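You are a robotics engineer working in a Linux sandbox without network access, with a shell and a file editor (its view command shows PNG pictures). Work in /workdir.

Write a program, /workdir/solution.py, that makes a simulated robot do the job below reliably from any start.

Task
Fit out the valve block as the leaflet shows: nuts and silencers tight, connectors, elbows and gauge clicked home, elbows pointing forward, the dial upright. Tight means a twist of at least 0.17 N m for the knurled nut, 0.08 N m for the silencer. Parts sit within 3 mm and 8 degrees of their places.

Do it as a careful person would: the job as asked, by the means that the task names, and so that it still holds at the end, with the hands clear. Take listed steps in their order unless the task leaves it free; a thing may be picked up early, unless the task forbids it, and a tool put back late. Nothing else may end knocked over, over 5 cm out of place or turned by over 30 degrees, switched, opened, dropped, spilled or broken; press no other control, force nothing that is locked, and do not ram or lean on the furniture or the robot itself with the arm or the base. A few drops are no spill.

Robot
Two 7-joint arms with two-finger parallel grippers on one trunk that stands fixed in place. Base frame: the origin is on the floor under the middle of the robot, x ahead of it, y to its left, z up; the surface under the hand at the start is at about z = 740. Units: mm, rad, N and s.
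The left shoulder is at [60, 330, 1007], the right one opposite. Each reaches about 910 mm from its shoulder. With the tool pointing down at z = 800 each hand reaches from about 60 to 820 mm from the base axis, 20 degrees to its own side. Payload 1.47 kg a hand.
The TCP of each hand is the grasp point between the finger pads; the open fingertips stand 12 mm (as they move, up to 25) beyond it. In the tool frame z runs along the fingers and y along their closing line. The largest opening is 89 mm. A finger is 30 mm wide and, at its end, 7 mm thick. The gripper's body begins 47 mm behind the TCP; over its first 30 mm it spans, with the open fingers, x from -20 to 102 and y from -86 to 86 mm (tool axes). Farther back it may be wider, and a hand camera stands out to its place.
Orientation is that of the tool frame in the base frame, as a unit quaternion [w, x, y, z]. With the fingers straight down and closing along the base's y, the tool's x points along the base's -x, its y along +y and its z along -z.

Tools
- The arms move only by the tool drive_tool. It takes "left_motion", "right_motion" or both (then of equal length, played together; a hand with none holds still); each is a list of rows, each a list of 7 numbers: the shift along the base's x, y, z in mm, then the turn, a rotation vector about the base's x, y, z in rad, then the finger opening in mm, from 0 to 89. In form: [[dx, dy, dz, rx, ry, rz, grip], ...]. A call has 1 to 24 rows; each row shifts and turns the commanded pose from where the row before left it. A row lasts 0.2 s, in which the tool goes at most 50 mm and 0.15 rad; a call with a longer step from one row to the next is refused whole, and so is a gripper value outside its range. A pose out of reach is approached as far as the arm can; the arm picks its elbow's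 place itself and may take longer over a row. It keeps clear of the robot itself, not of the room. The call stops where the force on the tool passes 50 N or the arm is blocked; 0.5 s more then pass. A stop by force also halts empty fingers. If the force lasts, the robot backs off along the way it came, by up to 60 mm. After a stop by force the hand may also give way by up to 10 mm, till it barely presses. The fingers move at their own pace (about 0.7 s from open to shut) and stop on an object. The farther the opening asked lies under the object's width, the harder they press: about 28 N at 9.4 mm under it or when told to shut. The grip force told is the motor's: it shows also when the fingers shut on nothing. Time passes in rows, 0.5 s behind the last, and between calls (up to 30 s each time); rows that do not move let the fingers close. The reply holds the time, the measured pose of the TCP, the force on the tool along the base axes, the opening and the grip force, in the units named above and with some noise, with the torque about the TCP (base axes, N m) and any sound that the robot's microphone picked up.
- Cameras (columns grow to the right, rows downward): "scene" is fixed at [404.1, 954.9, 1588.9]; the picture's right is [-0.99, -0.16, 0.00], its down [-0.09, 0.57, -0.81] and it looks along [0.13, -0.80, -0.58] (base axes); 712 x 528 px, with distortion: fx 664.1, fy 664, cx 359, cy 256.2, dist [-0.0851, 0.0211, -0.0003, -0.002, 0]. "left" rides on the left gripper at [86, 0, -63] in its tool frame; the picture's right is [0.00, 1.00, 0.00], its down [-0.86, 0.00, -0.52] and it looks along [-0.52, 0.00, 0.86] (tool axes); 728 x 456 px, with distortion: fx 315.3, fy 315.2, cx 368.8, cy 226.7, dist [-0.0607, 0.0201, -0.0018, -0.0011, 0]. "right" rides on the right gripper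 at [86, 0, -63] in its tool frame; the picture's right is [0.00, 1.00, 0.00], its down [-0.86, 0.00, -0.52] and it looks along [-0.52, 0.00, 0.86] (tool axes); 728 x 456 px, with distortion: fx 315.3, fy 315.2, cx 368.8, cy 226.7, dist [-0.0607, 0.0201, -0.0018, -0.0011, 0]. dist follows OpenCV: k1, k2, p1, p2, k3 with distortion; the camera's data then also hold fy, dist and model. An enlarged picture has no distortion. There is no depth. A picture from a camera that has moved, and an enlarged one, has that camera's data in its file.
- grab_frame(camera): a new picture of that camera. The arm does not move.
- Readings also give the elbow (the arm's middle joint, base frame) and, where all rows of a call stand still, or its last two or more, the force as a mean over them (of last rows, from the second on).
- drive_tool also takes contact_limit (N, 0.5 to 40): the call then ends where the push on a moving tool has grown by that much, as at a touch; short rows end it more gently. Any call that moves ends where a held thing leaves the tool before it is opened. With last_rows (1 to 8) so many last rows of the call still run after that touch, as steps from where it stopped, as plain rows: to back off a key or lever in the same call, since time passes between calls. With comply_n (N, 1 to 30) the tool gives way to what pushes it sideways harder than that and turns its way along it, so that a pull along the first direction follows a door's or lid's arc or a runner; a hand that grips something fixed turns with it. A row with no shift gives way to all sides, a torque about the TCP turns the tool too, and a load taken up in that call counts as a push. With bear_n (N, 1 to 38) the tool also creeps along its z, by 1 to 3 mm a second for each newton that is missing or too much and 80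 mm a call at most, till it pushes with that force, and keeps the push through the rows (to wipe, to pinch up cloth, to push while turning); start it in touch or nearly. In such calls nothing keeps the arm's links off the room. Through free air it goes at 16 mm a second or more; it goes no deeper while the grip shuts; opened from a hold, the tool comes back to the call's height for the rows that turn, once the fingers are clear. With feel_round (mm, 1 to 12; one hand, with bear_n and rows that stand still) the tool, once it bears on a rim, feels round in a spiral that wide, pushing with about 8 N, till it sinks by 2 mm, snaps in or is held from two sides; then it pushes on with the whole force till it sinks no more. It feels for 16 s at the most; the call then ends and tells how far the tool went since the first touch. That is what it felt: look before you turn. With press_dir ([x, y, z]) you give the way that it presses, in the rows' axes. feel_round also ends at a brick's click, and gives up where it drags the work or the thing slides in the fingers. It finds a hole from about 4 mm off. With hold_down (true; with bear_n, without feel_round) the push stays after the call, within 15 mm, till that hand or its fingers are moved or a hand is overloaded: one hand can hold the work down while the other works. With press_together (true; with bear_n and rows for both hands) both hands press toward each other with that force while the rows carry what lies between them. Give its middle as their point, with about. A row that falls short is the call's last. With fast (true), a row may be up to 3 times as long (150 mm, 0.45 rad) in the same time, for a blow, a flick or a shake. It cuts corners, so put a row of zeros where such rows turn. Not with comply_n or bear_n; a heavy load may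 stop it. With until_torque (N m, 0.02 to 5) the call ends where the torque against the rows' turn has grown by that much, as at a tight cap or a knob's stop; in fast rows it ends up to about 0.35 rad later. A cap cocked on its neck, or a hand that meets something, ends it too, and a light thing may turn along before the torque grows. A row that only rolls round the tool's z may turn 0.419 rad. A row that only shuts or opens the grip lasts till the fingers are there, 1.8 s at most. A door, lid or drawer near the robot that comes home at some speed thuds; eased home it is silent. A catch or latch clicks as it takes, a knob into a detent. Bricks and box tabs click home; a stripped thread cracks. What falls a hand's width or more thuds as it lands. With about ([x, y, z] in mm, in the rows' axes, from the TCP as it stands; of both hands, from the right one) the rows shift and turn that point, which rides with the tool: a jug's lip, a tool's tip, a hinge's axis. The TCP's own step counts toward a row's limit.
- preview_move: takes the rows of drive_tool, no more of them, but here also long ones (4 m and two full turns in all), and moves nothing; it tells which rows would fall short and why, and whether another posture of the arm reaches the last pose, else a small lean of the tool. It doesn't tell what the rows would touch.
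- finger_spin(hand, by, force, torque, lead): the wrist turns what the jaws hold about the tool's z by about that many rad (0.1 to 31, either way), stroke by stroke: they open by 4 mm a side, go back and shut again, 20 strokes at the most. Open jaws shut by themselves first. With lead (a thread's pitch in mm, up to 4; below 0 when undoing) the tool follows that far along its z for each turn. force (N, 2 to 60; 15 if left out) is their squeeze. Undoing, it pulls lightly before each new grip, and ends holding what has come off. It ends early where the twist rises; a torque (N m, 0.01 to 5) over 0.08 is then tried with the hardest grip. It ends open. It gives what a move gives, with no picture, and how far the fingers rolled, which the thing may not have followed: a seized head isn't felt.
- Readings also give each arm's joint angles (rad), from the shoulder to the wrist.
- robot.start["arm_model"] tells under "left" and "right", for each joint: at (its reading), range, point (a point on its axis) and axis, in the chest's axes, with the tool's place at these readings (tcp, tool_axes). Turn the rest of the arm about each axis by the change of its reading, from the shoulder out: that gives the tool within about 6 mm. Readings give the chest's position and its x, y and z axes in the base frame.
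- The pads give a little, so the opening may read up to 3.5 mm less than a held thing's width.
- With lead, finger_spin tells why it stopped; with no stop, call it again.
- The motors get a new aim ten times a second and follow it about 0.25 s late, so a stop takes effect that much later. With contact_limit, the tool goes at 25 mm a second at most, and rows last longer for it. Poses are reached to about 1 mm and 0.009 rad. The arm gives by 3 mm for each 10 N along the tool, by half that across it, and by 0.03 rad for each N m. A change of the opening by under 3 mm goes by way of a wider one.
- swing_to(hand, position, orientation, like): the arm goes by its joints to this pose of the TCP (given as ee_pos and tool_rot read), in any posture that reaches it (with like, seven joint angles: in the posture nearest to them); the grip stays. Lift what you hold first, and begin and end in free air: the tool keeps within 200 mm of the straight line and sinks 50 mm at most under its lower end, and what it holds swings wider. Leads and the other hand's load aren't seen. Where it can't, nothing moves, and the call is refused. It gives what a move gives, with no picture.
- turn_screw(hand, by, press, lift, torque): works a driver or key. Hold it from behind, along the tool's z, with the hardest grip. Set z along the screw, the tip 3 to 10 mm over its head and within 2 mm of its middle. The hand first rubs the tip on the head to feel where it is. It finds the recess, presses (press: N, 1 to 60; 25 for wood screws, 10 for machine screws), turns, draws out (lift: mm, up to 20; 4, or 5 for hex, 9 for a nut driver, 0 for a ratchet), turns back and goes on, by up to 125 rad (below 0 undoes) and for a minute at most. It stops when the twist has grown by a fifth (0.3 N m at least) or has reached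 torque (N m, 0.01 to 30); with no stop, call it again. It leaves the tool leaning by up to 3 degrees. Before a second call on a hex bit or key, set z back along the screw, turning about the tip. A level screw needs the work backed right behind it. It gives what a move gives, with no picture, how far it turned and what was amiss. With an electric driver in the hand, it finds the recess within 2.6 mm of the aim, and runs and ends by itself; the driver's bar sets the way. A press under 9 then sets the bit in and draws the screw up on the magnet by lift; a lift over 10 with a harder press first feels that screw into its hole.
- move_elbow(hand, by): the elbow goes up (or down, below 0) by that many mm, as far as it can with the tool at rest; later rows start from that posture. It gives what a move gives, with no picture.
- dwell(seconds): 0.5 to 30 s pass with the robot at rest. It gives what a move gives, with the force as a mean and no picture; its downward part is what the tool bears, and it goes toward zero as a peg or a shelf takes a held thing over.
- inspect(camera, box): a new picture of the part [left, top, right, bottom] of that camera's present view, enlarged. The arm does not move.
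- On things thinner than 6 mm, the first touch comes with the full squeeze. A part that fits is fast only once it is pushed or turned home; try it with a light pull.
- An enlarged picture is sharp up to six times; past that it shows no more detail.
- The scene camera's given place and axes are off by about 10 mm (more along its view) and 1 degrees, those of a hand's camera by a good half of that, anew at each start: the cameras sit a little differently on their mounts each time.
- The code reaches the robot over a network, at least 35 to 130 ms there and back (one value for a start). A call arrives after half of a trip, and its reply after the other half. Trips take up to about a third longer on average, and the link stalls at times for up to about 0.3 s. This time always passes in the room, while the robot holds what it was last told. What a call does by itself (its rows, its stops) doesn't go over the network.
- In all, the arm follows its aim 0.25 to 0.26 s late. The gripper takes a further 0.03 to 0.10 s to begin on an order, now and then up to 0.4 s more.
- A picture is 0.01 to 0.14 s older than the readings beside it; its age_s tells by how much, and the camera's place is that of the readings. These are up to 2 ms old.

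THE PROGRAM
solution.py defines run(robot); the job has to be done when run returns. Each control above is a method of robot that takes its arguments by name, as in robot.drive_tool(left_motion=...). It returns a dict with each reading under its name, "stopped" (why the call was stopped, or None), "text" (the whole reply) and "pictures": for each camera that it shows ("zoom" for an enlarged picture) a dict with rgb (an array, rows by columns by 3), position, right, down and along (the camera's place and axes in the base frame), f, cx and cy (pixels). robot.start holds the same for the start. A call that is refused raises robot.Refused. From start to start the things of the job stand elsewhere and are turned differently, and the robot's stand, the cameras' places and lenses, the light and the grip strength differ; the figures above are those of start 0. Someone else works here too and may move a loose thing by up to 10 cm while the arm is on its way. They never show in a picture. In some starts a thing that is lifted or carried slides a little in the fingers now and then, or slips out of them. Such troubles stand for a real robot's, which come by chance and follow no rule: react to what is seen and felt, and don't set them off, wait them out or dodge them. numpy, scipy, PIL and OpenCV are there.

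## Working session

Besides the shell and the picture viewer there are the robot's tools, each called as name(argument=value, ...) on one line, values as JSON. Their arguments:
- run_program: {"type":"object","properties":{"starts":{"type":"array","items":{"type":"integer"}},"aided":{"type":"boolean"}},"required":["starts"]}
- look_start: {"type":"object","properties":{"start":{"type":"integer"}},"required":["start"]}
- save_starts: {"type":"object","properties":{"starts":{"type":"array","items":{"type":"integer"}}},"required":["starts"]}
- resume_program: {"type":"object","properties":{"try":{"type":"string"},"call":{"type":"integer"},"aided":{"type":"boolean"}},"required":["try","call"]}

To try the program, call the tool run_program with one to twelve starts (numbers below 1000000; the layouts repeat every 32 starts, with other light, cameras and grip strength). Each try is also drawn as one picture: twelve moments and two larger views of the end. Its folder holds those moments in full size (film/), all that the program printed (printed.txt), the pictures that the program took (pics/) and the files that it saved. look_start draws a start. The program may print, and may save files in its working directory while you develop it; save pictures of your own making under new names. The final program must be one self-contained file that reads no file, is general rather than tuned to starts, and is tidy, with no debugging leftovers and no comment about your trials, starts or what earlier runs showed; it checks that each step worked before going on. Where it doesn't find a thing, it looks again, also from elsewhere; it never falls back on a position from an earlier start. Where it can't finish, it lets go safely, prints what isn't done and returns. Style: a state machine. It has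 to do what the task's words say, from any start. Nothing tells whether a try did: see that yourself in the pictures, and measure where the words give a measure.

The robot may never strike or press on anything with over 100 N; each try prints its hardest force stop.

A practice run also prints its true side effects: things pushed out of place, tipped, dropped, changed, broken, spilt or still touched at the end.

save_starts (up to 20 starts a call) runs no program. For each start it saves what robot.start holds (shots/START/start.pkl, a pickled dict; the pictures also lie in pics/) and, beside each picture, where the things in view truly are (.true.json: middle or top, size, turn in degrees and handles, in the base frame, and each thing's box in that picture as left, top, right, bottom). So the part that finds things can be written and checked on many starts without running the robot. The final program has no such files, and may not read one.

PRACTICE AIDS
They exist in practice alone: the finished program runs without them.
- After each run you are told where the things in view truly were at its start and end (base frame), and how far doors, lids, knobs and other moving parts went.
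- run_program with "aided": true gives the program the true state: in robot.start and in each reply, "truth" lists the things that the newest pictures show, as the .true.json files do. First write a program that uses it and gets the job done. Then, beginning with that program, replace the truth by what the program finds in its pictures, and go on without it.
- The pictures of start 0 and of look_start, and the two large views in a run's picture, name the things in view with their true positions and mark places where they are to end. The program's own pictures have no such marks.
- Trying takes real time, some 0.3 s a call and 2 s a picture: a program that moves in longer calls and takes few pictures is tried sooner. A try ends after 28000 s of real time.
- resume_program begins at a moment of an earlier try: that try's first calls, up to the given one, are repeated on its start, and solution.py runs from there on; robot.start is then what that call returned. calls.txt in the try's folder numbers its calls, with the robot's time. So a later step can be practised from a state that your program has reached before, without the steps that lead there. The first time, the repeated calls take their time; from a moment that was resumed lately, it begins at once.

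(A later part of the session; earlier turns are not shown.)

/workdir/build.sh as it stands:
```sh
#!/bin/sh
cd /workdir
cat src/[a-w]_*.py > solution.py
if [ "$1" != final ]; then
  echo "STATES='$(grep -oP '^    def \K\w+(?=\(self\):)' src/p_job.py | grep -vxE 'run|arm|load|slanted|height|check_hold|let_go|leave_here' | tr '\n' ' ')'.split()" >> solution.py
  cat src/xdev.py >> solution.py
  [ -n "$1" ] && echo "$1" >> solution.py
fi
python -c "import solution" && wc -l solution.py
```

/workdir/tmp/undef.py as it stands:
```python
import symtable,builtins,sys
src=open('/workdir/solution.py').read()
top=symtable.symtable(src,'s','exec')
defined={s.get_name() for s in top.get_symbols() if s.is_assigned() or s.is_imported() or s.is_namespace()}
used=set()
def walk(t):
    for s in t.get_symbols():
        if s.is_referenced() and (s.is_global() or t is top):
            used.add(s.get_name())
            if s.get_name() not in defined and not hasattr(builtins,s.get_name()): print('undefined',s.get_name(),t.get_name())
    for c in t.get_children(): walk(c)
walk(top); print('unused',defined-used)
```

```bash
cd /workdir && for s in 28 60 92; do echo == $s; grep -n "turned" runs/035_start$s/log.txt | awk '{s+=$NF} END{print "total",s,NR}'; grep -n "STOP\|heard\|crack\|sound" runs/035_start$s/log.txt | cut -c1-220; grep -A3 "^# check" runs/035_start$s/log.txt | tail -1 | cut -c1-200;  tail -22 runs/035_start$s/log.txt | grep "fit"; cat runs/035_start$s/printed.txt | tail -5; done
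```

```text
== 28
total -25.02 15
72:    59 drive r {'contact_limit': 3} t95 [-151.6  -28.9   21.5] rel [-0.72 -0.07 -0.57] F [ 0.4 -0.5  0.6] Tz 0.03 w 29.70 q [-0.5  0.5  0.6  2.1  0.4  0.6 -1.8] room 62 STOP row 12:  
164:    107 drive r {'contact_limit': 4} t158 [ 26.5 126.3  43.4] rel [-0.19 -0.41  4.02] F [ 0.5 -2.3  0.7] Tz 0.00 w 18.10 q [ 0.1  1.1  0.5  1.  -0.3  1.  -0.9] room 149 STOP row 5:  
245:    173 drive r {'until_torque': 0.13} t298 [ 24.4 131.6  40.8]  F [ 0.2  0.3 -0.2] Tz -0.13 w 17.50 q [ 0.5  1.  -0.2  1.1 -0.1  0.9  0.8] room 139 STOP row 17: the torque grew by the amount asked; the commanded pos
251:    178 drive r {'until_torque': 0.13} t305 [ 26.6 126.6  40.9]  F [ 0.8 -0.2  0.2] Tz -0.08 w 18.10 q [ 0.1  1.1  0.4  1.  -0.1  1.  -0.9] room 147 STOP row 3: the torque grew by the amount asked; the commanded pose
    183 drive r  t311 [ 27.1 126.3  74.6]  F [-0.7 -0.2 -0.2] Tz 0.04 w 88.90 q [ 0.1  1.   0.4  0.9 -0.1  1.1 -0.9] room 157  
    fit silencer 1 0.94 0.54 [ 0.21 -0.39 -0.18] [-0.03  0.02  3.94]
    fit silencer 2 0.79 0.22 [-0.19  0.48 -0.2 ] [-0.03 -0.   -0.4 ]
t 319 cpu 18 calls 189 effort {'silencer130': 3} left []
== 60
total -25.24 15
73:    60 drive r {'contact_limit': 3} t99 [-149.7  -29.3   21.6] rel [ 1.17  0.25 -0.92] F [0.1 0.6 0.2] Tz 0.00 w 29.80 q [-0.6  0.5  0.7  2.1  0.4  0.6 -1.8] room 60 STOP row 13:  
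115:    85 drive r {'contact_limit': 4} t132 [-158.8  129.9   29.3] rel [-0.    0.3   0.63] F [ 0.5 -0.1  0.3] Tz 0.01 w 17.90 q [ 0.5  0.5  0.   1.8 -0.   0.8 -0. ] room 158 STOP row 7:  
164:    109 drive r {'contact_limit': 4} t162 [ 27.  125.8  43.4] rel [ 0.18 -0.41  4.12] F [ 1.4 -0.5  0.3] Tz -0.02 w 17.70 q [ 0.3  1.   0.   1.   0.3  1.  -1.1] room 150 STOP row 6:  
250:    180 drive r {'until_torque': 0.13} t312 [ 24.7 131.5  40.9]  F [-0.3 -0.8  0.1] Tz -0.07 w 17.40 q [ 0.7  1.1 -0.5  1.   0.3  1.   0.8] room 139 STOP row 18: the torque grew by the amount asked; the commanded pos
257:    186 drive r {'until_torque': 0.13} t322 [ 26.4 125.9  41.3]  F [-0.7 -0.2  0.8] Tz -0.06 w 17.80 q [ 0.3  1.   0.   1.   0.3  0.9 -1. ] room 148 STOP row 5: the torque grew by the amount asked; the commanded pose
    191 drive r  t328 [ 27.2 125.1  73.9]  F [ 0.   0.1 -0.9] Tz 0.01 w 88.20 q [ 0.3  1.   0.   1.   0.2  1.  -1. ] room 158  
    fit silencer 1 0.96 0.54 [-0.28 -0.46 -0.05] [-0.03  0.03 -2.5 ]
    fit silencer 2 0.83 0.27 [ 0.15 -0.18  0.24] [-0.03 -0.02  0.66]
t 334 cpu 18 calls 197 effort {'silencer130': 3} left []
== 92
total -25 15
73:    60 drive r {'contact_limit': 3} t98 [-150.5  -29.4   21.2] rel [ 0.36  0.05 -1.01] F [-0.8  0.3  0. ] Tz 0.02 w 30.20 q [-0.5  0.5  0.6  2.1  0.4  0.6 -1.8] room 64 STOP row 12:  
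115:    85 drive r {'contact_limit': 4} t132 [-159.4  132.2   30.3] rel [ 0.88 -0.25  0.6 ] F [ 0.9 -1.   0.8] Tz 0.02 w 17.40 q [ 0.5  0.5  0.   1.8 -0.   0.8  0.2] room 159 STOP row 6:  
162:    107 drive r {'contact_limit': 4} t160 [ 27.  125.2  42.8] rel [ 0.19 -0.49  3.91] F [-0.2 -1.   0.4] Tz 0.03 w 18.10 q [ 0.3  1.  -0.   1.   0.3  1.  -1.1] room 150 STOP row 7:  
239:    169 drive r {'until_torque': 0.13} t309 [ 24.4 131.3  41. ]  F [-0.2  0.7  0. ] Tz -0.06 w 17.80 q [ 0.7  1.  -0.5  1.1  0.3  0.9  0.6] room 146 STOP row 17: the torque grew by the amount asked; the commanded pos
246:    175 drive r {'until_torque': 0.13} t318 [ 26.9 125.5  41. ]  F [-0.1 -0.8 -0.3] Tz -0.10 w 17.90 q [ 0.3  1.  -0.   1.   0.3  1.  -1.1] room 148 STOP row 3: the torque grew by the amount asked; the commanded pose
    180 drive r  t324 [ 27.4 125.7  74.5]  F [ 0.2  0.2 -0.5] Tz -0.02 w 88.60 q [ 0.3  1.  -0.   1.   0.3  1.  -1. ] room 159  
    fit silencer 1 0.97 0.54 [ 0.18 -0.46 -0.06] [-0.03  0.03  3.46]
    fit silencer 2 0.78 0.27 [ 0.14 -0.4   0.99] [-0.02 -0.01 -2.27]
t 330 cpu 17 calls 186 effort {'silencer130': 3} left []
```

```bash
cd /workdir && grep -v "^    fit\|^    pic" runs/035_start31/log.txt | cut -c1-220 | tail -105; cat runs/035_start31/printed.txt runs/035_start30/printed.txt
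```

```text
    23 swing l  t35 [-112.7   68.1  159.8]  F [-0.3 -0.8  0.7] Tz 0.02 w 88.90 q [ 0.7  0.2 -0.   1.9  0.   1.  -2.6] room 128  
    25 swing l  t38 [-58.6  99.8 162.1]  F [ 0.2  0.1 -0.8] Tz -0.02 w 88.90 q [ 0.5  0.2 -0.   2.   0.7  0.9 -1.7] room 157  
    27 swing l  t42 [-61.2  59.1 167. ]  F [0.3 0.3 1.1] Tz 0.01 w 88.90 q [ 0.8  0.2 -0.   1.9 -0.2  0.8  0.7] room 142  
    29 swing l  t45 [-64.6  63.2 167.2]  F [-0.7 -0.5 -0.7] Tz 0.00 w 88.90 q [ 0.8  0.5 -0.   1.5 -0.2  1.3  2.3] room 92  
    31 swing l  t47 [-210.4  106.3  211.7]  F [-0.6 -0.9 -0.3] Tz -0.02 w 88.90 q [ 0.9 -0.4  0.   2.5 -0.6  0.7  1.2] room 121  
    33 swing l  t49 [-69.6 105.8 211.6]  F [ 0.1 -0.8  0.6] Tz -0.01 w 88.90 q [ 0.7 -0.1 -0.   2.2 -0.5  0.6  0.9] room 133  
    35 swing l  t50 [ 70.6 106.2 171.1]  F [ 0.1 -0.1  0.2] Tz -0.01 w 88.90 q [ 0.5  0.4 -0.   1.9 -0.4  0.5  0.7] room 141  
    37 swing l  t52 [ 70.  305.9 172. ]  F [0.4 0.3 0.6] Tz 0.01 w 88.90 q [ 0.1  0.1  0.   2.2 -0.1  0.3  0.1] room 157  
    39 swing l  t54 [-70.6 306.2 171.8]  F [ 0.7 -0.3  0.2] Tz -0.01 w 88.90 q [ 0.2 -0.3  0.   2.7 -0.2  0.3  0.3] room 157  
    41 swing l  t55 [-210.1  305.5  171.5]  F [-0.2  0.2  0.5] Tz 0.00 w 88.90 q [ 0.4 -1.   0.   3.  -0.3  0.6  0.5] room 151  
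# read None call 42 cpu 12
    43 swing l  t68 [-300.   489.2  313. ]  F [-0.1 -0.5 -0.2] Tz -0.02 w 88.90 q [-0.3 -0.9 -0.   2.4 -0.   1.6 -2.7] room 122  
    44 swing r  t71 [119.6 -50.7 213.4]  F [ 0.1 -0.4 -0.4] Tz -0.01 w 88.90 q [ 0.3  0.7  0.   1.  -0.   1.4 -2.7] room 115  
parts [('coil', [92.0, 322.0, -16.0], 1.57), ('coil', [119.0, 10.0, -17.0], 1.46), ('coil', [-89.0, -34.0, -16.0], 1.43), ('coil', [119.0, -70.0, -17.0], 1.42), ('gauge', [-103.0, 56.0, -2.0], 1.32), ('nut', [-138.0, -37
colours ['blue elbow', 'red elbow', 'blue elbow', 'red elbow']
# choose None call 45 cpu 12
# examine the red elbow at y = -81 call 45 cpu 12
    46 swing r  t72 [ 125.2 -187.1   68.4]  F [-0.4 -0.3  0.6] Tz -0.03 w 88.90 q [ 0.1  0.7  0.   1.4  0.   1.  -2.9] room 65  
    48 swing r  t75 [ 133.3 -181.2   68.3]  F [-0.1 -0.1  0. ] Tz -0.03 w 88.90 q [ 0.1  0.7  0.   1.4 -0.   1.  -1.3] room 69  
  part [ 132.53 -188.3   -23.09] tilt 90 True 0.82 0.98 move right hole 26.60 (6.0, 6.0) lean [30. 60.] tool [-6.3  23.14 24.59] goal [-150.    0.   -8.]
# approach the red elbow at y = -81 call 49 cpu 14
    50 drive r  t79 [ 133.3 -181.3   68.3]  F [-0.2  0.   0.9] Tz 0.00 w 38.60 q [ 0.1  0.7  0.   1.4 -0.   1.  -1.3] room 68  
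    51 swing r  t83 [ 124.2 -184.8  134.6]  F [ 0.1 -0.4  0.4] Tz 0.03 w 38.10 q [-0.1  1.  -0.   0.7  0.4  1.7  0.9] room 22  
    52 swing r  t84 [ 129.8 -192.9   80.6]  F [ 0.4 -0.2  0.8] Tz 0.01 w 38.10 q [-0.1  1.1 -0.   0.8  0.4  1.6  0.9] room 17  
    53 swing r  t86 [ 135.  -201.5   18.7]  F [-0.5 -0.1 -0.9] Tz -0.01 w 38.10 q [-0.1  1.2 -0.   0.7  0.4  1.6  0.9] room 11  
!! the red elbow at y = -81: the part does not lie as it did
# recover the red elbow at y = -81 call 54 cpu 15
    55 drive r {'contact_limit': 15} t87 [ 135.5 -201.4   18.4]  F [-0.4  0.   0.1] Tz 0.03 w 38.10 q [-0.1  1.2 -0.   0.7  0.4  1.6  0.9] room 11  
    56 swing r  t88 [ 129.9 -192.9   70. ]  F [-0.1  0.8 -0.2] Tz 0.02 w 38.10 q [-0.1  1.1 -0.   0.8  0.4  1.6  0.9] room 18  
# choose the red elbow at y = -81 call 56 cpu 15
# examine the red elbow at y = -81 call 56 cpu 15
    57 drive r  t90 [ 129.9 -193.    71.7]  F [ 0.7 -0.1 -0.3] Tz -0.02 w 88.80 q [-0.1  1.1 -0.   0.8  0.4  1.6  0.9] room 17  
    58 swing r  t91 [ 139.4 -190.2   67.7]  F [-0.9  0.3 -0.6] Tz 0.01 w 88.80 q [ 0.1  0.8 -0.   1.3  0.   1.1  0.2] room 66  
    60 swing r  t94 [ 131.6 -195.3   68.4]  F [-0.2  0.2 -0.8] Tz -0.01 w 88.80 q [ 0.1  0.7 -0.   1.4  0.   1.   1.8] room 66  
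!! the red elbow at y = -81: the part is not where it was
# choose the red elbow at y = -81 call 61 cpu 15
# examine the red elbow at y = -81 call 61 cpu 15
    62 swing r  t100 [-298.8 -270.5  312.8]  F [-0.1 -0.8  0.8] Tz 0.03 w 88.80 q [-0.1 -0.9 -0.   2.4 -0.   1.6 -2.4] room 40  
    63 swing l  t102 [-40.3 214.7  71. ]  F [-0.2  0.  -0.4] Tz 0.03 w 88.90 q [ 0.4  0.3  0.   2.  -0.   0.8 -2.3] room 138  
    65 swing l  t105 [-29.6 210.4  72. ]  F [ 0.2 -0.5 -0.7] Tz 0.02 w 88.90 q [ 0.4  0.3 -0.   2.   0.   0.8 -0.8] room 158  
  part [-33.01 217.85 -18.94] tilt 90 True 0.24 0.96 move right hole 26.60 (6.0, 6.0) lean [45. 45.] tool [-6.3  22.86 25.72] goal [-150.    0.   -6.]
# approach the red elbow at y = -81 call 66 cpu 16
    67 drive r  t107 [-298.7 -270.6  312.9]  F [ 0.3 -0.4  0.3] Tz 0.00 w 38.60 q [-0.1 -0.9 -0.   2.4 -0.   1.6 -2.4] room 40  
    68 swing l  t110 [-300.6  488.8  312. ]  F [-0.4  0.1  0.3] Tz -0.02 w 88.90 q [-0.3 -0.9 -0.   2.4 -0.   1.6 -2.6] room 120  
    69 swing r  t116 [-168.2 -141.   208.1]  F [ 0.1  0.1 -0.4] Tz 0.01 w 38.60 q [-0.1 -0.4  0.4  2.4  0.2  1.1  1.7] room 55  
    70 swing r  t118 [-43.1 227.   71.6]  F [ 1.7  0.4 -0.3] Tz 0.00 w 38.60 q [ 1.   0.8 -0.   1.4 -0.9  1.1  2. ] room 96  
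    71 swing r  t120 [-43.6 227.8  23.2]  F [-1.2  0.3  0. ] Tz 0.00 w 38.60 q [ 1.   0.9 -0.   1.4 -0.9  1.   2.1] room 94  
    73 swing r  t121 [-43.2 226.4  22.8]  F [-0.1  0.9  0.9] Tz -0.04 w 38.60 q [ 1.   0.9 -0.   1.4 -0.9  1.   2.1] room 94  
    74 swing r  t122 [-43.2 226.4  22.8]  F [-0.7  0.8  0.2] Tz -0.05 w 38.60 q [ 1.   0.9 -0.   1.4 -0.9  1.   2.1] room 94  
    75 swing r  t123 [-43.8 227.7  22.6]  F [0.6 0.5 0.4] Tz 0.00 w 38.60 q [ 1.   0.9 -0.   1.4 -0.9  1.   2.1] room 94  
    76 swing r  t124 [-43.7 227.6  22.6]  F [-0.4 -0.5  0.8] Tz 0.05 w 38.60 q [ 1.   0.9 -0.   1.4 -0.9  1.   2.1] room 94  
# grasp the red elbow at y = -81 call 76 cpu 16
    77 drive r {'contact_limit': 5} t125 [-43.5 227.4   4. ]  F [-0.2 -1.3 -0.3] Tz 0.01 w 38.60 q [ 1.   0.9 -0.   1.4 -0.9  1.   2.1] room 80  
    78 drive r  t126 [-43.5 227.5   4.1]  F [0.  0.5 0. ] Tz -0.04 w 26.20 q [ 1.   0.9 -0.   1.4 -0.9  1.   2.1] room 80  
# carry the red elbow at y = -81 call 78 cpu 16
    79 drive r {'contact_limit': 15} t128 [-43.2 227.4  10.7] rel [126.91 209.63  -6.37] F [ 0.1  0.1 -1.4] Tz 0.02 w 26.20 q [ 1.   0.9 -0.   1.4 -0.9  1.   2.1] room 86  
    80 drive r  t133 [-136.7   85.2   40.6] rel [ 7.05 62.15 20.6 ] F [ 0.  -0.1  0.3] Tz -0.02 w 26.20 q [ 0.6  1.   0.4  1.1 -0.4  1.9 -0. ] room 116  
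    81 drive r  t135 [-143.8   23.1   46.9] rel [-0.02 -0.   26.85] F [-0.7 -0.3  0.3] Tz -0.04 w 26.20 q [ 0.4  0.8  0.5  1.4 -0.4  1.8 -0.1] room 122  
    82 swing r  t136 [-143.6   23.5   48.1] rel [ 0.21  0.41 28.04] F [-0.4  0.9  0.1] Tz -0.01 w 26.20 q [ 0.4  0.8  0.5  1.4 -0.4  1.8 -0.1] room 124  
# aim the red elbow at y = -81 call 82 cpu 16
# lower the red elbow at y = -81 call 83 cpu 17
    84 swing r  t137 [-144.2   22.7   36.3] rel [-0.1   0.07 15.99] F [-0.3  0.9 -0.1] Tz -0.02 w 26.20 q [ 0.4  0.8  0.4  1.4 -0.4  1.7 -0.1] room 113  
    85 drive r {'contact_limit': 4} t140 [-144.1   22.8   19.3] rel [-0.06  0.21 -1.04] F [-0.5  0.7  1.1] Tz -0.04 w 26.20 q [ 0.4  0.8  0.4  1.5 -0.5  1.7 -0.1] room 95  
# release the red elbow at y = -81 call 85 cpu 17
    86 drive r  t141 [-143.7   22.8   18.7]  F [-0.7 -0.7  1.2] Tz 0.02 w 38.30 q [ 0.4  0.9  0.4  1.4 -0.5  1.7 -0. ] room 93  
    87 drive r {'contact_limit': 15} t142 [-143.9   22.2   38.6]  F [-0.3  0.2  0. ] Tz -0.03 w 38.30 q [ 0.4  0.8  0.4  1.4 -0.4  1.7 -0.1] room 114  
    88 swing r  t143 [-144.    22.    79.9]  F [ 0.3 -0.9  0.6] Tz -0.01 w 38.30 q [ 0.4  0.8  0.4  1.4 -0.4  1.8 -0.1] room 156  
# choose the red elbow at y = -81 call 88 cpu 17
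# examine the red elbow at y = -81 call 88 cpu 17
    89 drive r  t144 [-143.9   22.1   79.8]  F [ 0.2 -0.4 -0.1] Tz 0.02 w 89.00 q [ 0.4  0.8  0.4  1.4 -0.4  1.8 -0.1] room 155  
    90 swing r  t146 [-150.9    6.8   92.7]  F [-0.1  0.4 -0.1] Tz 0.01 w 89.00 q [ 0.6  0.   0.   2.3 -0.   0.8 -0.8] room 92  
    92 swing r  t149 [-159.8    1.3   92.9]  F [ 1.  -0.8  0. ] Tz 0.00 w 89.00 q [ 0.5  0.   0.1  2.4  0.   0.8 -2.4] room 84  
  part [-151.61    0.68    1.84] tilt 0 True 0.51 0.91 move right fit 14.00 (6.0, 6.0) lean [0. 0.] tool [-2.    0.   29.46] goal [-36. -81.   3.]
# approach the red elbow at y = -81 call 93 cpu 17
    94 drive r  t151 [-159.7    1.6   92.9]  F [-0.4 -0.3 -0.4] Tz 0.01 w 25.50 q [ 0.5  0.   0.1  2.4  0.   0.8 -2.4] room 84  
    95 swing r  t156 [-151.5    0.6   75.8]  F [0.4 0.7 0. ] Tz 0.05 w 25.50 q [0.5 0.1 0.  2.4 0.  0.7 1.1] room 98  
    96 swing r  t157 [-151.9    0.3   43.8]  F [ 0.  -0.1  0.3] Tz -0.01 w 25.50 q [ 0.5  0.1  0.   2.4 -0.   0.6  1.1] room 108  
    98 swing r  t158 [-152.2    0.1   43.7]  F [-1.1  0.2  0.8] Tz 0.00 w 25.50 q [ 0.5  0.1  0.   2.4 -0.   0.6  1.1] room 108  
    99 swing r  t159 [-152.1    0.1   43.7]  F [-0.3 -0.9  0.1] Tz -0.02 w 25.50 q [ 0.5  0.1  0.   2.4 -0.   0.6  1.1] room 108  
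    100 swing r  t160 [-152.6    1.2   43.4]  F [0.3 0.  0. ] Tz 0.01 w 25.50 q [ 0.5  0.1  0.   2.4 -0.   0.6  1.1] room 109  
    101 swing r  t160 [-152.6    1.1   43.4]  F [-0.5 -0.5  0.3] Tz -0.01 w 25.50 q [ 0.5  0.1  0.   2.4 -0.   0.6  1.1] room 109  
# grasp the red elbow at y = -81 call 101 cpu 17
    102 drive r {'contact_limit': 5} t162 [-151.9    0.2   18.5]  F [0.  0.  0.7] Tz -0.01 w 25.50 q [ 0.5  0.2  0.   2.4 -0.   0.6  1.1] room 117  
    103 drive r  t163 [-152.5    1.    18.5]  F [ 0.1 -0.5  0.4] Tz 0.01 w 14.10 q [ 0.5  0.2  0.   2.4 -0.   0.6  1.1] room 118  
# carry the red elbow at y = -81 call 103 cpu 17
    104 drive r {'contact_limit': 15} t164 [-153.1    0.5   38.9] rel [-115.19   80.42    6.86] F [-0.4  0.1 -0.3] Tz 0.00 w 14.10 q [ 0.5  0.1  0.   2.4 -0.   0.6  1.1] room 110  
    105 drive r  t168 [-38.3 -80.7  59.4] rel [ 0.12  0.27 27.36] F [ 0.6  0.1 -0.7] Tz 0.02 w 14.10 q [ 0.3  0.3  0.   2.1 -0.   0.7  0.3] room 93  
    106 swing r  t169 [-38.  -81.3  60.1] rel [ 0.42 -0.33 28.06] F [ 0.3 -0.6  0.5] Tz 0.01 w 14.10 q [ 0.3  0.3  0.   2.1 -0.   0.7  0.3] room 92  
# aim the red elbow at y = -81 call 106 cpu 17
# lower the red elbow at y = -81 call 107 cpu 17
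    108 swing r  t170 [-37.3 -81.3  48. ] rel [ 0.36 -0.01 15.86] F [ 0.1  1.5 -0.1] Tz -0.01 w 14.10 q [ 0.3  0.3  0.   2.1 -0.   0.7  0.3] room 95  
    109 drive r {'contact_limit': 4} t173 [-38.7 -81.   31.4] rel [-1.06  0.16 -0.74] F [-1.   1.   0.3] Tz -0.06 w 14.10 q [ 0.3  0.3  0.   2.1 -0.   0.7  0.3] room 98 STOP row 9:  | heard: snap
# click the red elbow at y = -81 call 109 cpu 17
# release the red elbow at y = -81 call 109 cpu 17
    110 drive r  t174 [-37.3 -81.8  32.6]  F [0.3 0.8 0. ] Tz -0.03 w 25.90 q [ 0.3  0.3  0.   2.1 -0.   0.7  0.3] room 98  
# check the red elbow at y = -81 call 110 cpu 17
    111 drive r {'contact_limit': 15} t176 [-37.9 -80.9  56.3]  F [-0.8  0.6 -0.1] Tz 0.00 w 25.90 q [ 0.3  0.3  0.   2.1 -0.   0.8  0.3] room 94  
    112 swing r  t177 [-37.6 -81.   73.7]  F [ 0.1 -0.1 -1.1] Tz 0.00 w 25.90 q [ 0.3  0.3  0.   2.1 -0.   0.8  0.3] room 91  
    113 drive r  t179 [-37.7 -81.1  73.4]  F [-0.5  0.   0.3] Tz 0.00 w 88.90 q [ 0.3  0.3  0.   2.1 -0.   0.8  0.3] room 91  
# choose the red elbow at y = -81 call 114 cpu 17
# review None call 114 cpu 17
    115 swing r  t183 [-58.3  78.9 191.3]  F [ 0.1 -0.1  0.5] Tz 0.00 w 88.90 q [ 0.5  0.3  0.1  1.7 -0.   1.2 -2.4] room 128  
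    117 swing r  t185 [-37.4 -63.2 157.5]  F [ 0.6  0.3 -0.6] Tz -0.01 w 88.90 q [ 0.3  0.2  0.   2.  -0.   1.  -2.6] room 85  
# finish None call 118 cpu 18
    119 swing r  t188 [-298.1 -270.5  313. ]  F [ 0.7 -0.2  0.4] Tz 0.00 w 88.90 q [-0.1 -0.9 -0.   2.4 -0.   1.6 -2.5] room 40  
t 188 cpu 18 calls 119 effort {'red elbow-81': 5} left []
t 157 cpu 15 calls 90 effort {} left []
```

```bash
cd /workdir && cat src/p_job.py
```

```text
# ------------------------------------------------------------------------------------ the job

PATIENCE = 24           # moves and setbacks at one seat, after which it is left
SQUEEZE = 5             # the fingers are set this much under a part's width to turn it without stripping its thread


class Job:
    """The state machine. Each state is a method that gives the next state, or raises Setback."""

    def __init__(self, robot):
        self.mishaps = (Setback, robot.Refused)
        self.world = World()
        self.pilot = Pilot(robot, self.world)
        self.scout = Scout(self.world, self.pilot)
        self.planner = Planner(self.world, self.pilot)
        self.seats, self.seat = [], None
        self.part, self.move = None, None
        self.held = None            # the part's pose in the tool frame, while it is in the hand
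        self.goal = None            # where it is to go, as last seen
        self.misses = 0             # tries at that goal
        self.trail = []             # where the part in work has been, the latest first
        self.trouble = []           # where parts could not be taken
        self.effort = collections.Counter()

    def run(self):
        state = self.survey
        while state:
            try:
                state = state()
            except self.mishaps as setback:
                print(f"{self.seat or 'the bench'}: {setback}")
                self.effort[self.seat] += 1
                state = self.recover if self.effort[self.seat] < PATIENCE + 8 else self.give_up
        for missing in [seat for seat in self.seats if not seat.part] if self.seats else ["the whole job"]:
            print(f"Not done: {missing}.")

    @property
    def arm(self):
        return self.move.arm

    @property
    def load(self):
        return None if self.held is None else apply(self.held, self.part.kind.points)

    @property
    def height(self):
        """Of the part in the hand, over its goal."""
        return (self.arm.pose @ self.held)[2, 3] - self.goal[2, 3]

    @property
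    def slanted(self):
        return grips_of(self.part.kind).slanted[self.move.grip]

    def tool_at(self, height):
        """The tool's pose that has the part in the hand so high over its goal."""
        return raised(self.goal, height) @ inverse(self.held)

    def failures(self, place):
        return sum(norm(place - spot) < 15 for spot in self.trouble)

    def check_hold(self):
        if not -4.5 < self.arm.opening - self.move.width < 3:
            raise Setback("the part slipped in the fingers")

    def descend(self, tool):
        """Brings the empty fingers down beside the part. They may just graze the ground."""
        if self.arm.drive(tool, 5, contact_limit=5):
            if self.arm.pose[2, 3] > tool[2, 3] + 2:
                raise Setback("a finger met something on the way down")
            self.arm.drive(raised(self.arm.pose, 0.7), 5)

    def turn_in(self, angle, axis, pace, **options):
        """Turns the hand clockwise about the upright line through a point, by so much a row."""
        turns = np.linspace(0, -angle, round(angle / pace) + 1)[1:]
        return self.arm.drive([nudge(self.arm.pose, np.r_[0, 0, 0, by * Z], axis) for by in turns], 10, **options)

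    def let_go(self):
        self.part.pose, self.part.level = self.arm.pose @ self.held, False
        self.world.parts.append(self.part)
        self.held = None
        self.arm.set_grip(max(self.move.width, self.arm.opening) + 2 * self.move.gaps[1])

    def leave_here(self):
        """Lets go of the part once it touches what is under it."""
        self.arm.drive(raised(self.arm.pose, -200), 8, contact_limit=3)
        self.let_go()

    def seen_seated(self, part, seat, views):
        """Whether a part is seen to sit at its seat. In doubt, it is looked at from other sides."""
        others = self.world.items(without=[part])
        for attempt in range(3):
            views = self.scout.close_views(part.heart, 2) if attempt else views
            if views:
                fit = fit_part(part.kind, part.pose, views, (3, 2, 1.3, 0.8, 0.5), SEATED_SPREAD, 300, others)
                apart, turned = difference(part.kind, fit.pose, frame(seat.pose[:3, :3], part.pose[:3, 3]))
                if fit.support > 0.55 and apart < 2.5 and turned < 0.1:
                    part.pose = seat.place @ turn(heading((inverse(seat.place) @ fit.pose)[:3, 0]) * Z)
                    return True
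        return False

    # Finding a part and taking it.

    def survey(self):
        self.scout.survey()
        return self.read

    def read(self):
        self.seats = leaflet_steps(self.scout.read_leaflet())
        return self.choose

    def choose(self):
        """Takes up the next seat, with the part in work or else the leftmost that gave no trouble.

        Till the coils are on, the parts that they would hem in are brought into the open.
        """
        self.seat = next((seat for seat in self.seats if not seat.part and self.effort[seat] < PATIENCE
                          and (not seat.carrier or seat.carrier.part)), None)
        if not self.seat:
            return self.review
        self.effort[self.seat] += 1
        parts = self.world.loose(self.seat.kind)
        if not parts:
            return self.search
        self.part = min(parts, key=lambda part: (not self.seat.has_entered(part.pose), self.failures(part.heart),
                                                 all(norm(part.heart - place) > 40 for place in self.trail[:1]),
                                                 -part.heart[1]))
        early = self.seat.kind.shape in (SILENCER, COIL) and self.effort[self.seat] < PATIENCE / 2
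        if early and not self.seat.has_entered(self.part.pose):
            untried = [part for part in self.world.loose() if not self.failures(part.heart)]
            self.part = self.planner.soon_hemmed_in(untried, self.seats) or self.part
        return self.examine

    def search(self):
        self.scout.search(self.seat.kind, self.trail[:2])
        if not self.world.loose(self.seat.kind):
            raise Setback("no such part is in sight")
        return self.choose

    def examine(self):
        """Measures the part from close by, and plans the next move."""
        place = self.part.heart
        self.trail = [place]
        plain = self.part.level and self.part.pose[2, 2] > 0.99 and not self.part.kind.holes
        views = self.scout.close_views(place, 1 if plain and not self.failures(place) else 2)
        part = self.world.update(views, place, 70, self.part) if views else self.part
        if not part:
            print(f"{self.seat}: the part is not where it was")
            return self.search if self.world.lacks(self.seat.kind) else self.choose
        self.move = self.planner.plan(part, self.seat, self.failures(place))
        if not self.move:
            self.trouble.append(place)
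            raise Setback("there is no way to take the part")
        self.part = self.move.part
        return self.approach

    def approach(self):
        """Brings the fingers over the part, and makes sure that it is still there."""
        part, move, arm = self.part, self.move, self.arm
        tool = part.pose @ move.tool
        self.trouble.append(part.heart)
        arm.set_grip(move.width + 2 * move.gaps[0])
        self.pilot.come_over(arm, tool)
        self.pilot.glide(arm, raised(tool, self.world.headroom(tool, arm.grip)))
        self.trouble.pop()
        view = arm.picture(part.heart, 80)
        spread = (1.5, 1.5, 0.4, 0.002, 0.002, 0.06) if part.level else (1, 1, 0.6, 0.03, 0.03, 0.06)
        fit = fit_part(part.kind, part.pose, [view], (2, 1.3, 0.8, 0.5), spread, 200, self.world.items(without=[part]))
        if fit.in_sight > 0.12:
            apart, turned = difference(part.kind, fit.pose, part.pose)
            if fit.support < 0.55 or apart > 3.5 or turned > 0.2:
                raise Setback("the part does not lie as it did")
            part.pose = fit.pose
        self.pilot.glide(arm, raised(part.pose @ move.tool, arm.aim[2, 3] - tool[2, 3]), 0.5)
        return self.slide if move.purpose in ("push", "drag") else self.grasp

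    def slide(self):
        """Slides the part out from where it cannot be gripped, before the shut fingertips or under them."""
        part, move, arm = self.part, self.move, self.arm
        tool, way = part.pose @ move.tool, (move.goal - part.pose)[:3, 3] * (1, 1, 0)
        self.trouble.append(part.heart)
        if move.purpose == "drag":
            arm.drive(raised(tool, -5), 2, contact_limit=2)
            arm.drive(shift(*way) @ arm.aim, 3, **arm.bearing(4))
        else:
            self.descend(tool)
            arm.drive(shift(*way) @ arm.aim, 4, contact_limit=8)
        part.pose = shift(*(arm.pose - tool)[:2, 3]) @ part.pose
        arm.drive(shift(*-2 * unit(way)) @ arm.aim, 4)
        self.trail.insert(0, part.heart)
        self.pilot.leave(arm)
        return self.choose

    def grasp(self):
        part, move, arm = self.part, self.move, self.arm
        tool = part.pose @ move.tool
        self.trouble.append(part.heart)
        self.planner.misgrips.append(tool)
        self.descend(tool)
        arm.set_grip(0)
        if not -4 < arm.opening - move.width < 1.5:
            arm.set_grip(move.width + 2 * move.gaps[0])
            raise Setback("the fingers did not close on the part as they should")
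        self.trouble.pop()
        self.planner.misgrips.pop()
        self.world.parts.remove(part)
        self.held = shift(*apply(inverse(arm.pose), tool[:3, 3]) * (1, 0, 1)) @ inverse(move.tool)
        self.goal, self.misses = move.goal, 0
        if part.heart[0] < BLOCK_FRONT and (forward := self.world.overhang(apply(arm.pose, self.load))):
            arm.drive(shift(-forward - 1, 0, 2) @ arm.aim, 3, contact_limit=8)
        if move.purpose == "fit" and self.seat.has_entered(part.pose):
            return self.reseat
        return self.carry

    # Bringing it to its goal.

    def carry(self):
        hover = self.tool_at(self.move.entry + 15)
        self.pilot.lift(self.arm, self.load)
        self.check_hold()
        self.pilot.carry(self.arm, hover, self.load)
        self.check_hold()
        self.pilot.glide(self.arm, hover)
        self.check_hold()
        return self.set_down if self.move.purpose == "ground" else self.aim

    def set_down(self):
        self.arm.drive(self.tool_at(-12), 2, contact_limit=3)
        return self.release

    def aim(self):
        """Measures, in one picture, how the part sits in the fingers and where its goal is."""
        arm, move, kind = self.arm, self.move, self.part.kind
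        view = arm.picture((apply(arm.pose @ self.held, kind.shape.centre) + self.goal[:3, 3]) / 2, 120)
        fit = fit_in_hand(kind, self.held, view, move.width)
        if fit.support < 0.5:
            raise Setback("the part does not sit in the fingers as it should")
        self.held = inverse(view.tool) @ fit.pose
        blockers = [(finger_shape(move.width), view.tool), (kind.shape, fit.pose)]
        blockers += [part.item for part in self.world.parts]
        on_coil = move.purpose == "fit" and self.seat.carrier and self.seat.joint == "click"
        shape, pose = self.seat.carrier.part.item if on_coil else (FIXTURE, HERE)
        fit = fit_edges(shape, pose, [view], (1.5, 1, 0.6, 0.4), (1, 1, 0.3, 0.001, 0.001, 0.03 if on_coil else 0.002),
                        300 if on_coil else 1500, [item for item in blockers if item[1] is not pose])
        self.goal = fit.pose @ inverse(pose) @ move.goal
        return self.lower

    def lower(self):
        """Lets the part down till it touches, and feels for the hole if it stays on the rim."""
        arm, move = self.arm, self.move
        self.pilot.glide(arm, self.tool_at(move.entry + 3), 0.4)
        self.check_hold()
        arm.heard = ""
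        arm.drive(self.tool_at(-2), 2, contact_limit=4)
        self.check_hold()
        joint = self.seat.joint if move.purpose == "fit" else "slide"
        home, before = move.entry - 0.5 if joint == "screw" else 1.5, math.inf
        while home < self.height < before - 2 and not arm.heard:
            before = self.height
            arm.rest(2, feel_round=4, **arm.bearing(20 if joint == "click" else 9))
            self.check_hold()
        astray = norm((arm.pose @ self.held - self.goal)[:2, 3]) > 4.5
        if astray or self.height > home + (0.3 if joint == "screw" else 1):
            raise Setback("the part does not go in")
        self.seat.fast = False
        return {"slide": self.release, "click": self.click, "screw": self.screw}[joint]

    def reseat(self):
        """Goes on with a part that was found partly home, without drawing it out."""
        self.goal = frame(self.goal[:3, :3], np.r_[self.part.pose[:2, 3], self.goal[2, 3]])
        if self.seat.joint == "screw":
            return self.ratchet if self.slanted else self.tighten
        self.arm.heard = ""
        if self.arm.drive(self.tool_at(self.height), 2, until_torque=0.3):
            raise Setback("the part cannot be turned")
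        self.arm.drive(self.tool_at(-2), 2, contact_limit=4)
        return self.click if self.seat.joint == "click" else self.release

    def click(self):
        """Pushes till the part is heard to snap in."""
        for force in (12, 20, 30, None):
            if self.arm.heard:
                self.seat.fast = self.arm.heard.endswith("snap")
            if self.seat.fast:
                return self.release
            if force:
                self.arm.rest(5, **self.arm.bearing(force))
        raise Setback("the part does not click home")

    def screw(self):
        """Starts the thread without letting go."""
        self.turn_in(STROKE if self.slanted else FIRST_TURN, (self.arm.pose @ self.held)[:3, 3], 0.139,
                     **self.arm.bearing(5))
        if not 0.2 < self.height / self.move.entry < 0.8:
            raise Setback("the thread does not take")
        return self.ratchet if self.slanted else self.tighten

    def tighten(self):
        """Spins the part down with the fingers along its axis, till the twist is reached."""
        arm, seat = self.arm, self.seat
        hold, height = seat.kind.holds[0], self.height
        self.let_go()

        def centred(over):
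            upright = align(arm.pose[:3, 2], -Z) @ arm.pose
            tip = (hold.middle[2] - hold.depths[0] + fingertip(hold.width) + max(over, 2.5)) * Z
            return self.pilot.within_reach(arm, frame(upright[:3, :3], self.goal[:3, 3] + tip))

        self.pilot.glide(arm, centred(height))
        for portion in range(7):
            arm.roll_to(-FIRST_TURN / 2)
            self.pilot.glide(arm, centred(height - 2 * portion - 1), 0.6)
            if "rose to the torque" in arm.spin(12, seat.torque):
                return self.check
            if arm.opening < hold.width - 5:
                break
        raise Setback("the part does not get tight")

    def ratchet(self):
        """Screws the part down with a leaning hand, till the twist stops a stroke and then a slow one as well."""
        arm, width, height = self.arm, self.move.width, self.height
        start, stopped = self.tool_at(0), False
        self.let_go()
        for stroke in range(round(self.move.entry * 2 * math.pi / STROKE)):
            self.pilot.glide(arm, raised(start, max(height - stroke * STROKE / (2 * math.pi), 2)), 0.6)
            arm.set_grip(width - SQUEEZE)
            angle, pace = (0.7, 0.03) if stopped else (STROKE, 0.1)
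            before, stopped = stopped, self.turn_in(angle, self.goal[:3, 3], pace, until_torque=self.seat.torque)
            arm.set_grip(width + 2 * self.move.gaps[1])
            if before and stopped:
                return self.check
        raise Setback("the part does not get tight")

    def release(self):
        self.let_go()
        if self.move.purpose == "fit":
            return self.check
        self.part.pose, self.part.level = self.planner.settled(self.move, self.part.pose), True
        self.trail.insert(0, self.part.heart)
        self.pilot.leave(self.arm)
        return self.choose

    def check(self):
        """Sees that the part sits where it belongs."""
        part, seat = self.part, self.seat
        part.pose = frame(seat.place[:3, :3], self.goal[:3, 3])
        self.trail = [part.heart]
        self.pilot.leave(self.arm)
        self.arm.set_grip(WIDEST)
        if not self.seen_seated(part, seat, [self.arm.picture(part.heart, 110)]):
            raise Setback("the part does not sit as it should")
        part.seat, seat.part, self.trail = seat, part, []
        return self.choose

    # Setbacks, and the end.

    def recover(self):
        """Gets the hands into free air, and goes on from what they hold."""
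        if not self.seats:
            return self.survey if self.world.leaflet is None else self.read
        if self.held is None:
            for arm in self.pilot.arms:
                self.pilot.get_free(arm)
            return self.choose
        self.arm.rest(3)
        if self.arm.opening < 2:
            self.trail.insert(0, (self.arm.pose @ self.held)[:3, 3])
            self.held = None
            self.arm.drive(raised(self.arm.pose, 25), 8, contact_limit=10)
            self.pilot.leave(self.arm)
            return self.search
        self.misses += 1
        if self.misses > 4:
            self.leave_here()
            return self.recover
        if self.misses > 2 or not -4.5 < self.arm.opening - self.move.width < 3:
            self.move = self.planner.put_down(self.move) or self.move
            self.move.width, self.goal = round(self.arm.opening) + 1, self.move.goal
        return self.carry

    def review(self):
        """Looks over all that is fitted once more. Seats that were left get a second turn."""
        self.effort[None] += 1
        left = [seat for seat in self.seats if not seat.part and self.effort[None] == 1]
        for seat in left:
            self.effort[seat] //= 2
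        views = [self.scout.view_by_either(np.array([0.0, y, 15]), 200, (240, 280), facing((0, y, 15), (-0.5, 0, 0.87)))
                 for y in (70, -70)]
        amiss = [seat for seat in self.seats if seat.part and self.effort[None] < 6
                 and not self.seen_seated(seat.part, seat, list(filter(None, views)))]
        for seat in amiss:
            print(f"{seat}: the part no longer sits as it should")
            seat.part.seat, seat.part = None, None
        return self.choose if amiss or left else self.finish

    def give_up(self):
        with contextlib.suppress(*self.mishaps):
            if self.held is not None:
                self.leave_here()
            for arm in self.pilot.arms:
                self.pilot.get_free(arm)

    def finish(self):
        for arm in self.pilot.arms:
            self.pilot.park(arm)


def run(robot):
    Job(robot).run()
```

```bash
cd /workdir && ./build.sh final && python3 tmp/undef.py; awk 'length>120' solution.py; cp solution.py tmp/final_v3.py; grep -n "open(\|pickle\|os\.\|_START" solution.py | head; df -h /workdir | tail -1; du -sh runs
```

```text
2729 solution.py
unused {'run', 'tray_shape', '_'}
/dev/vda        252G  3.8G   78G   5% /
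1.5G	runs
```

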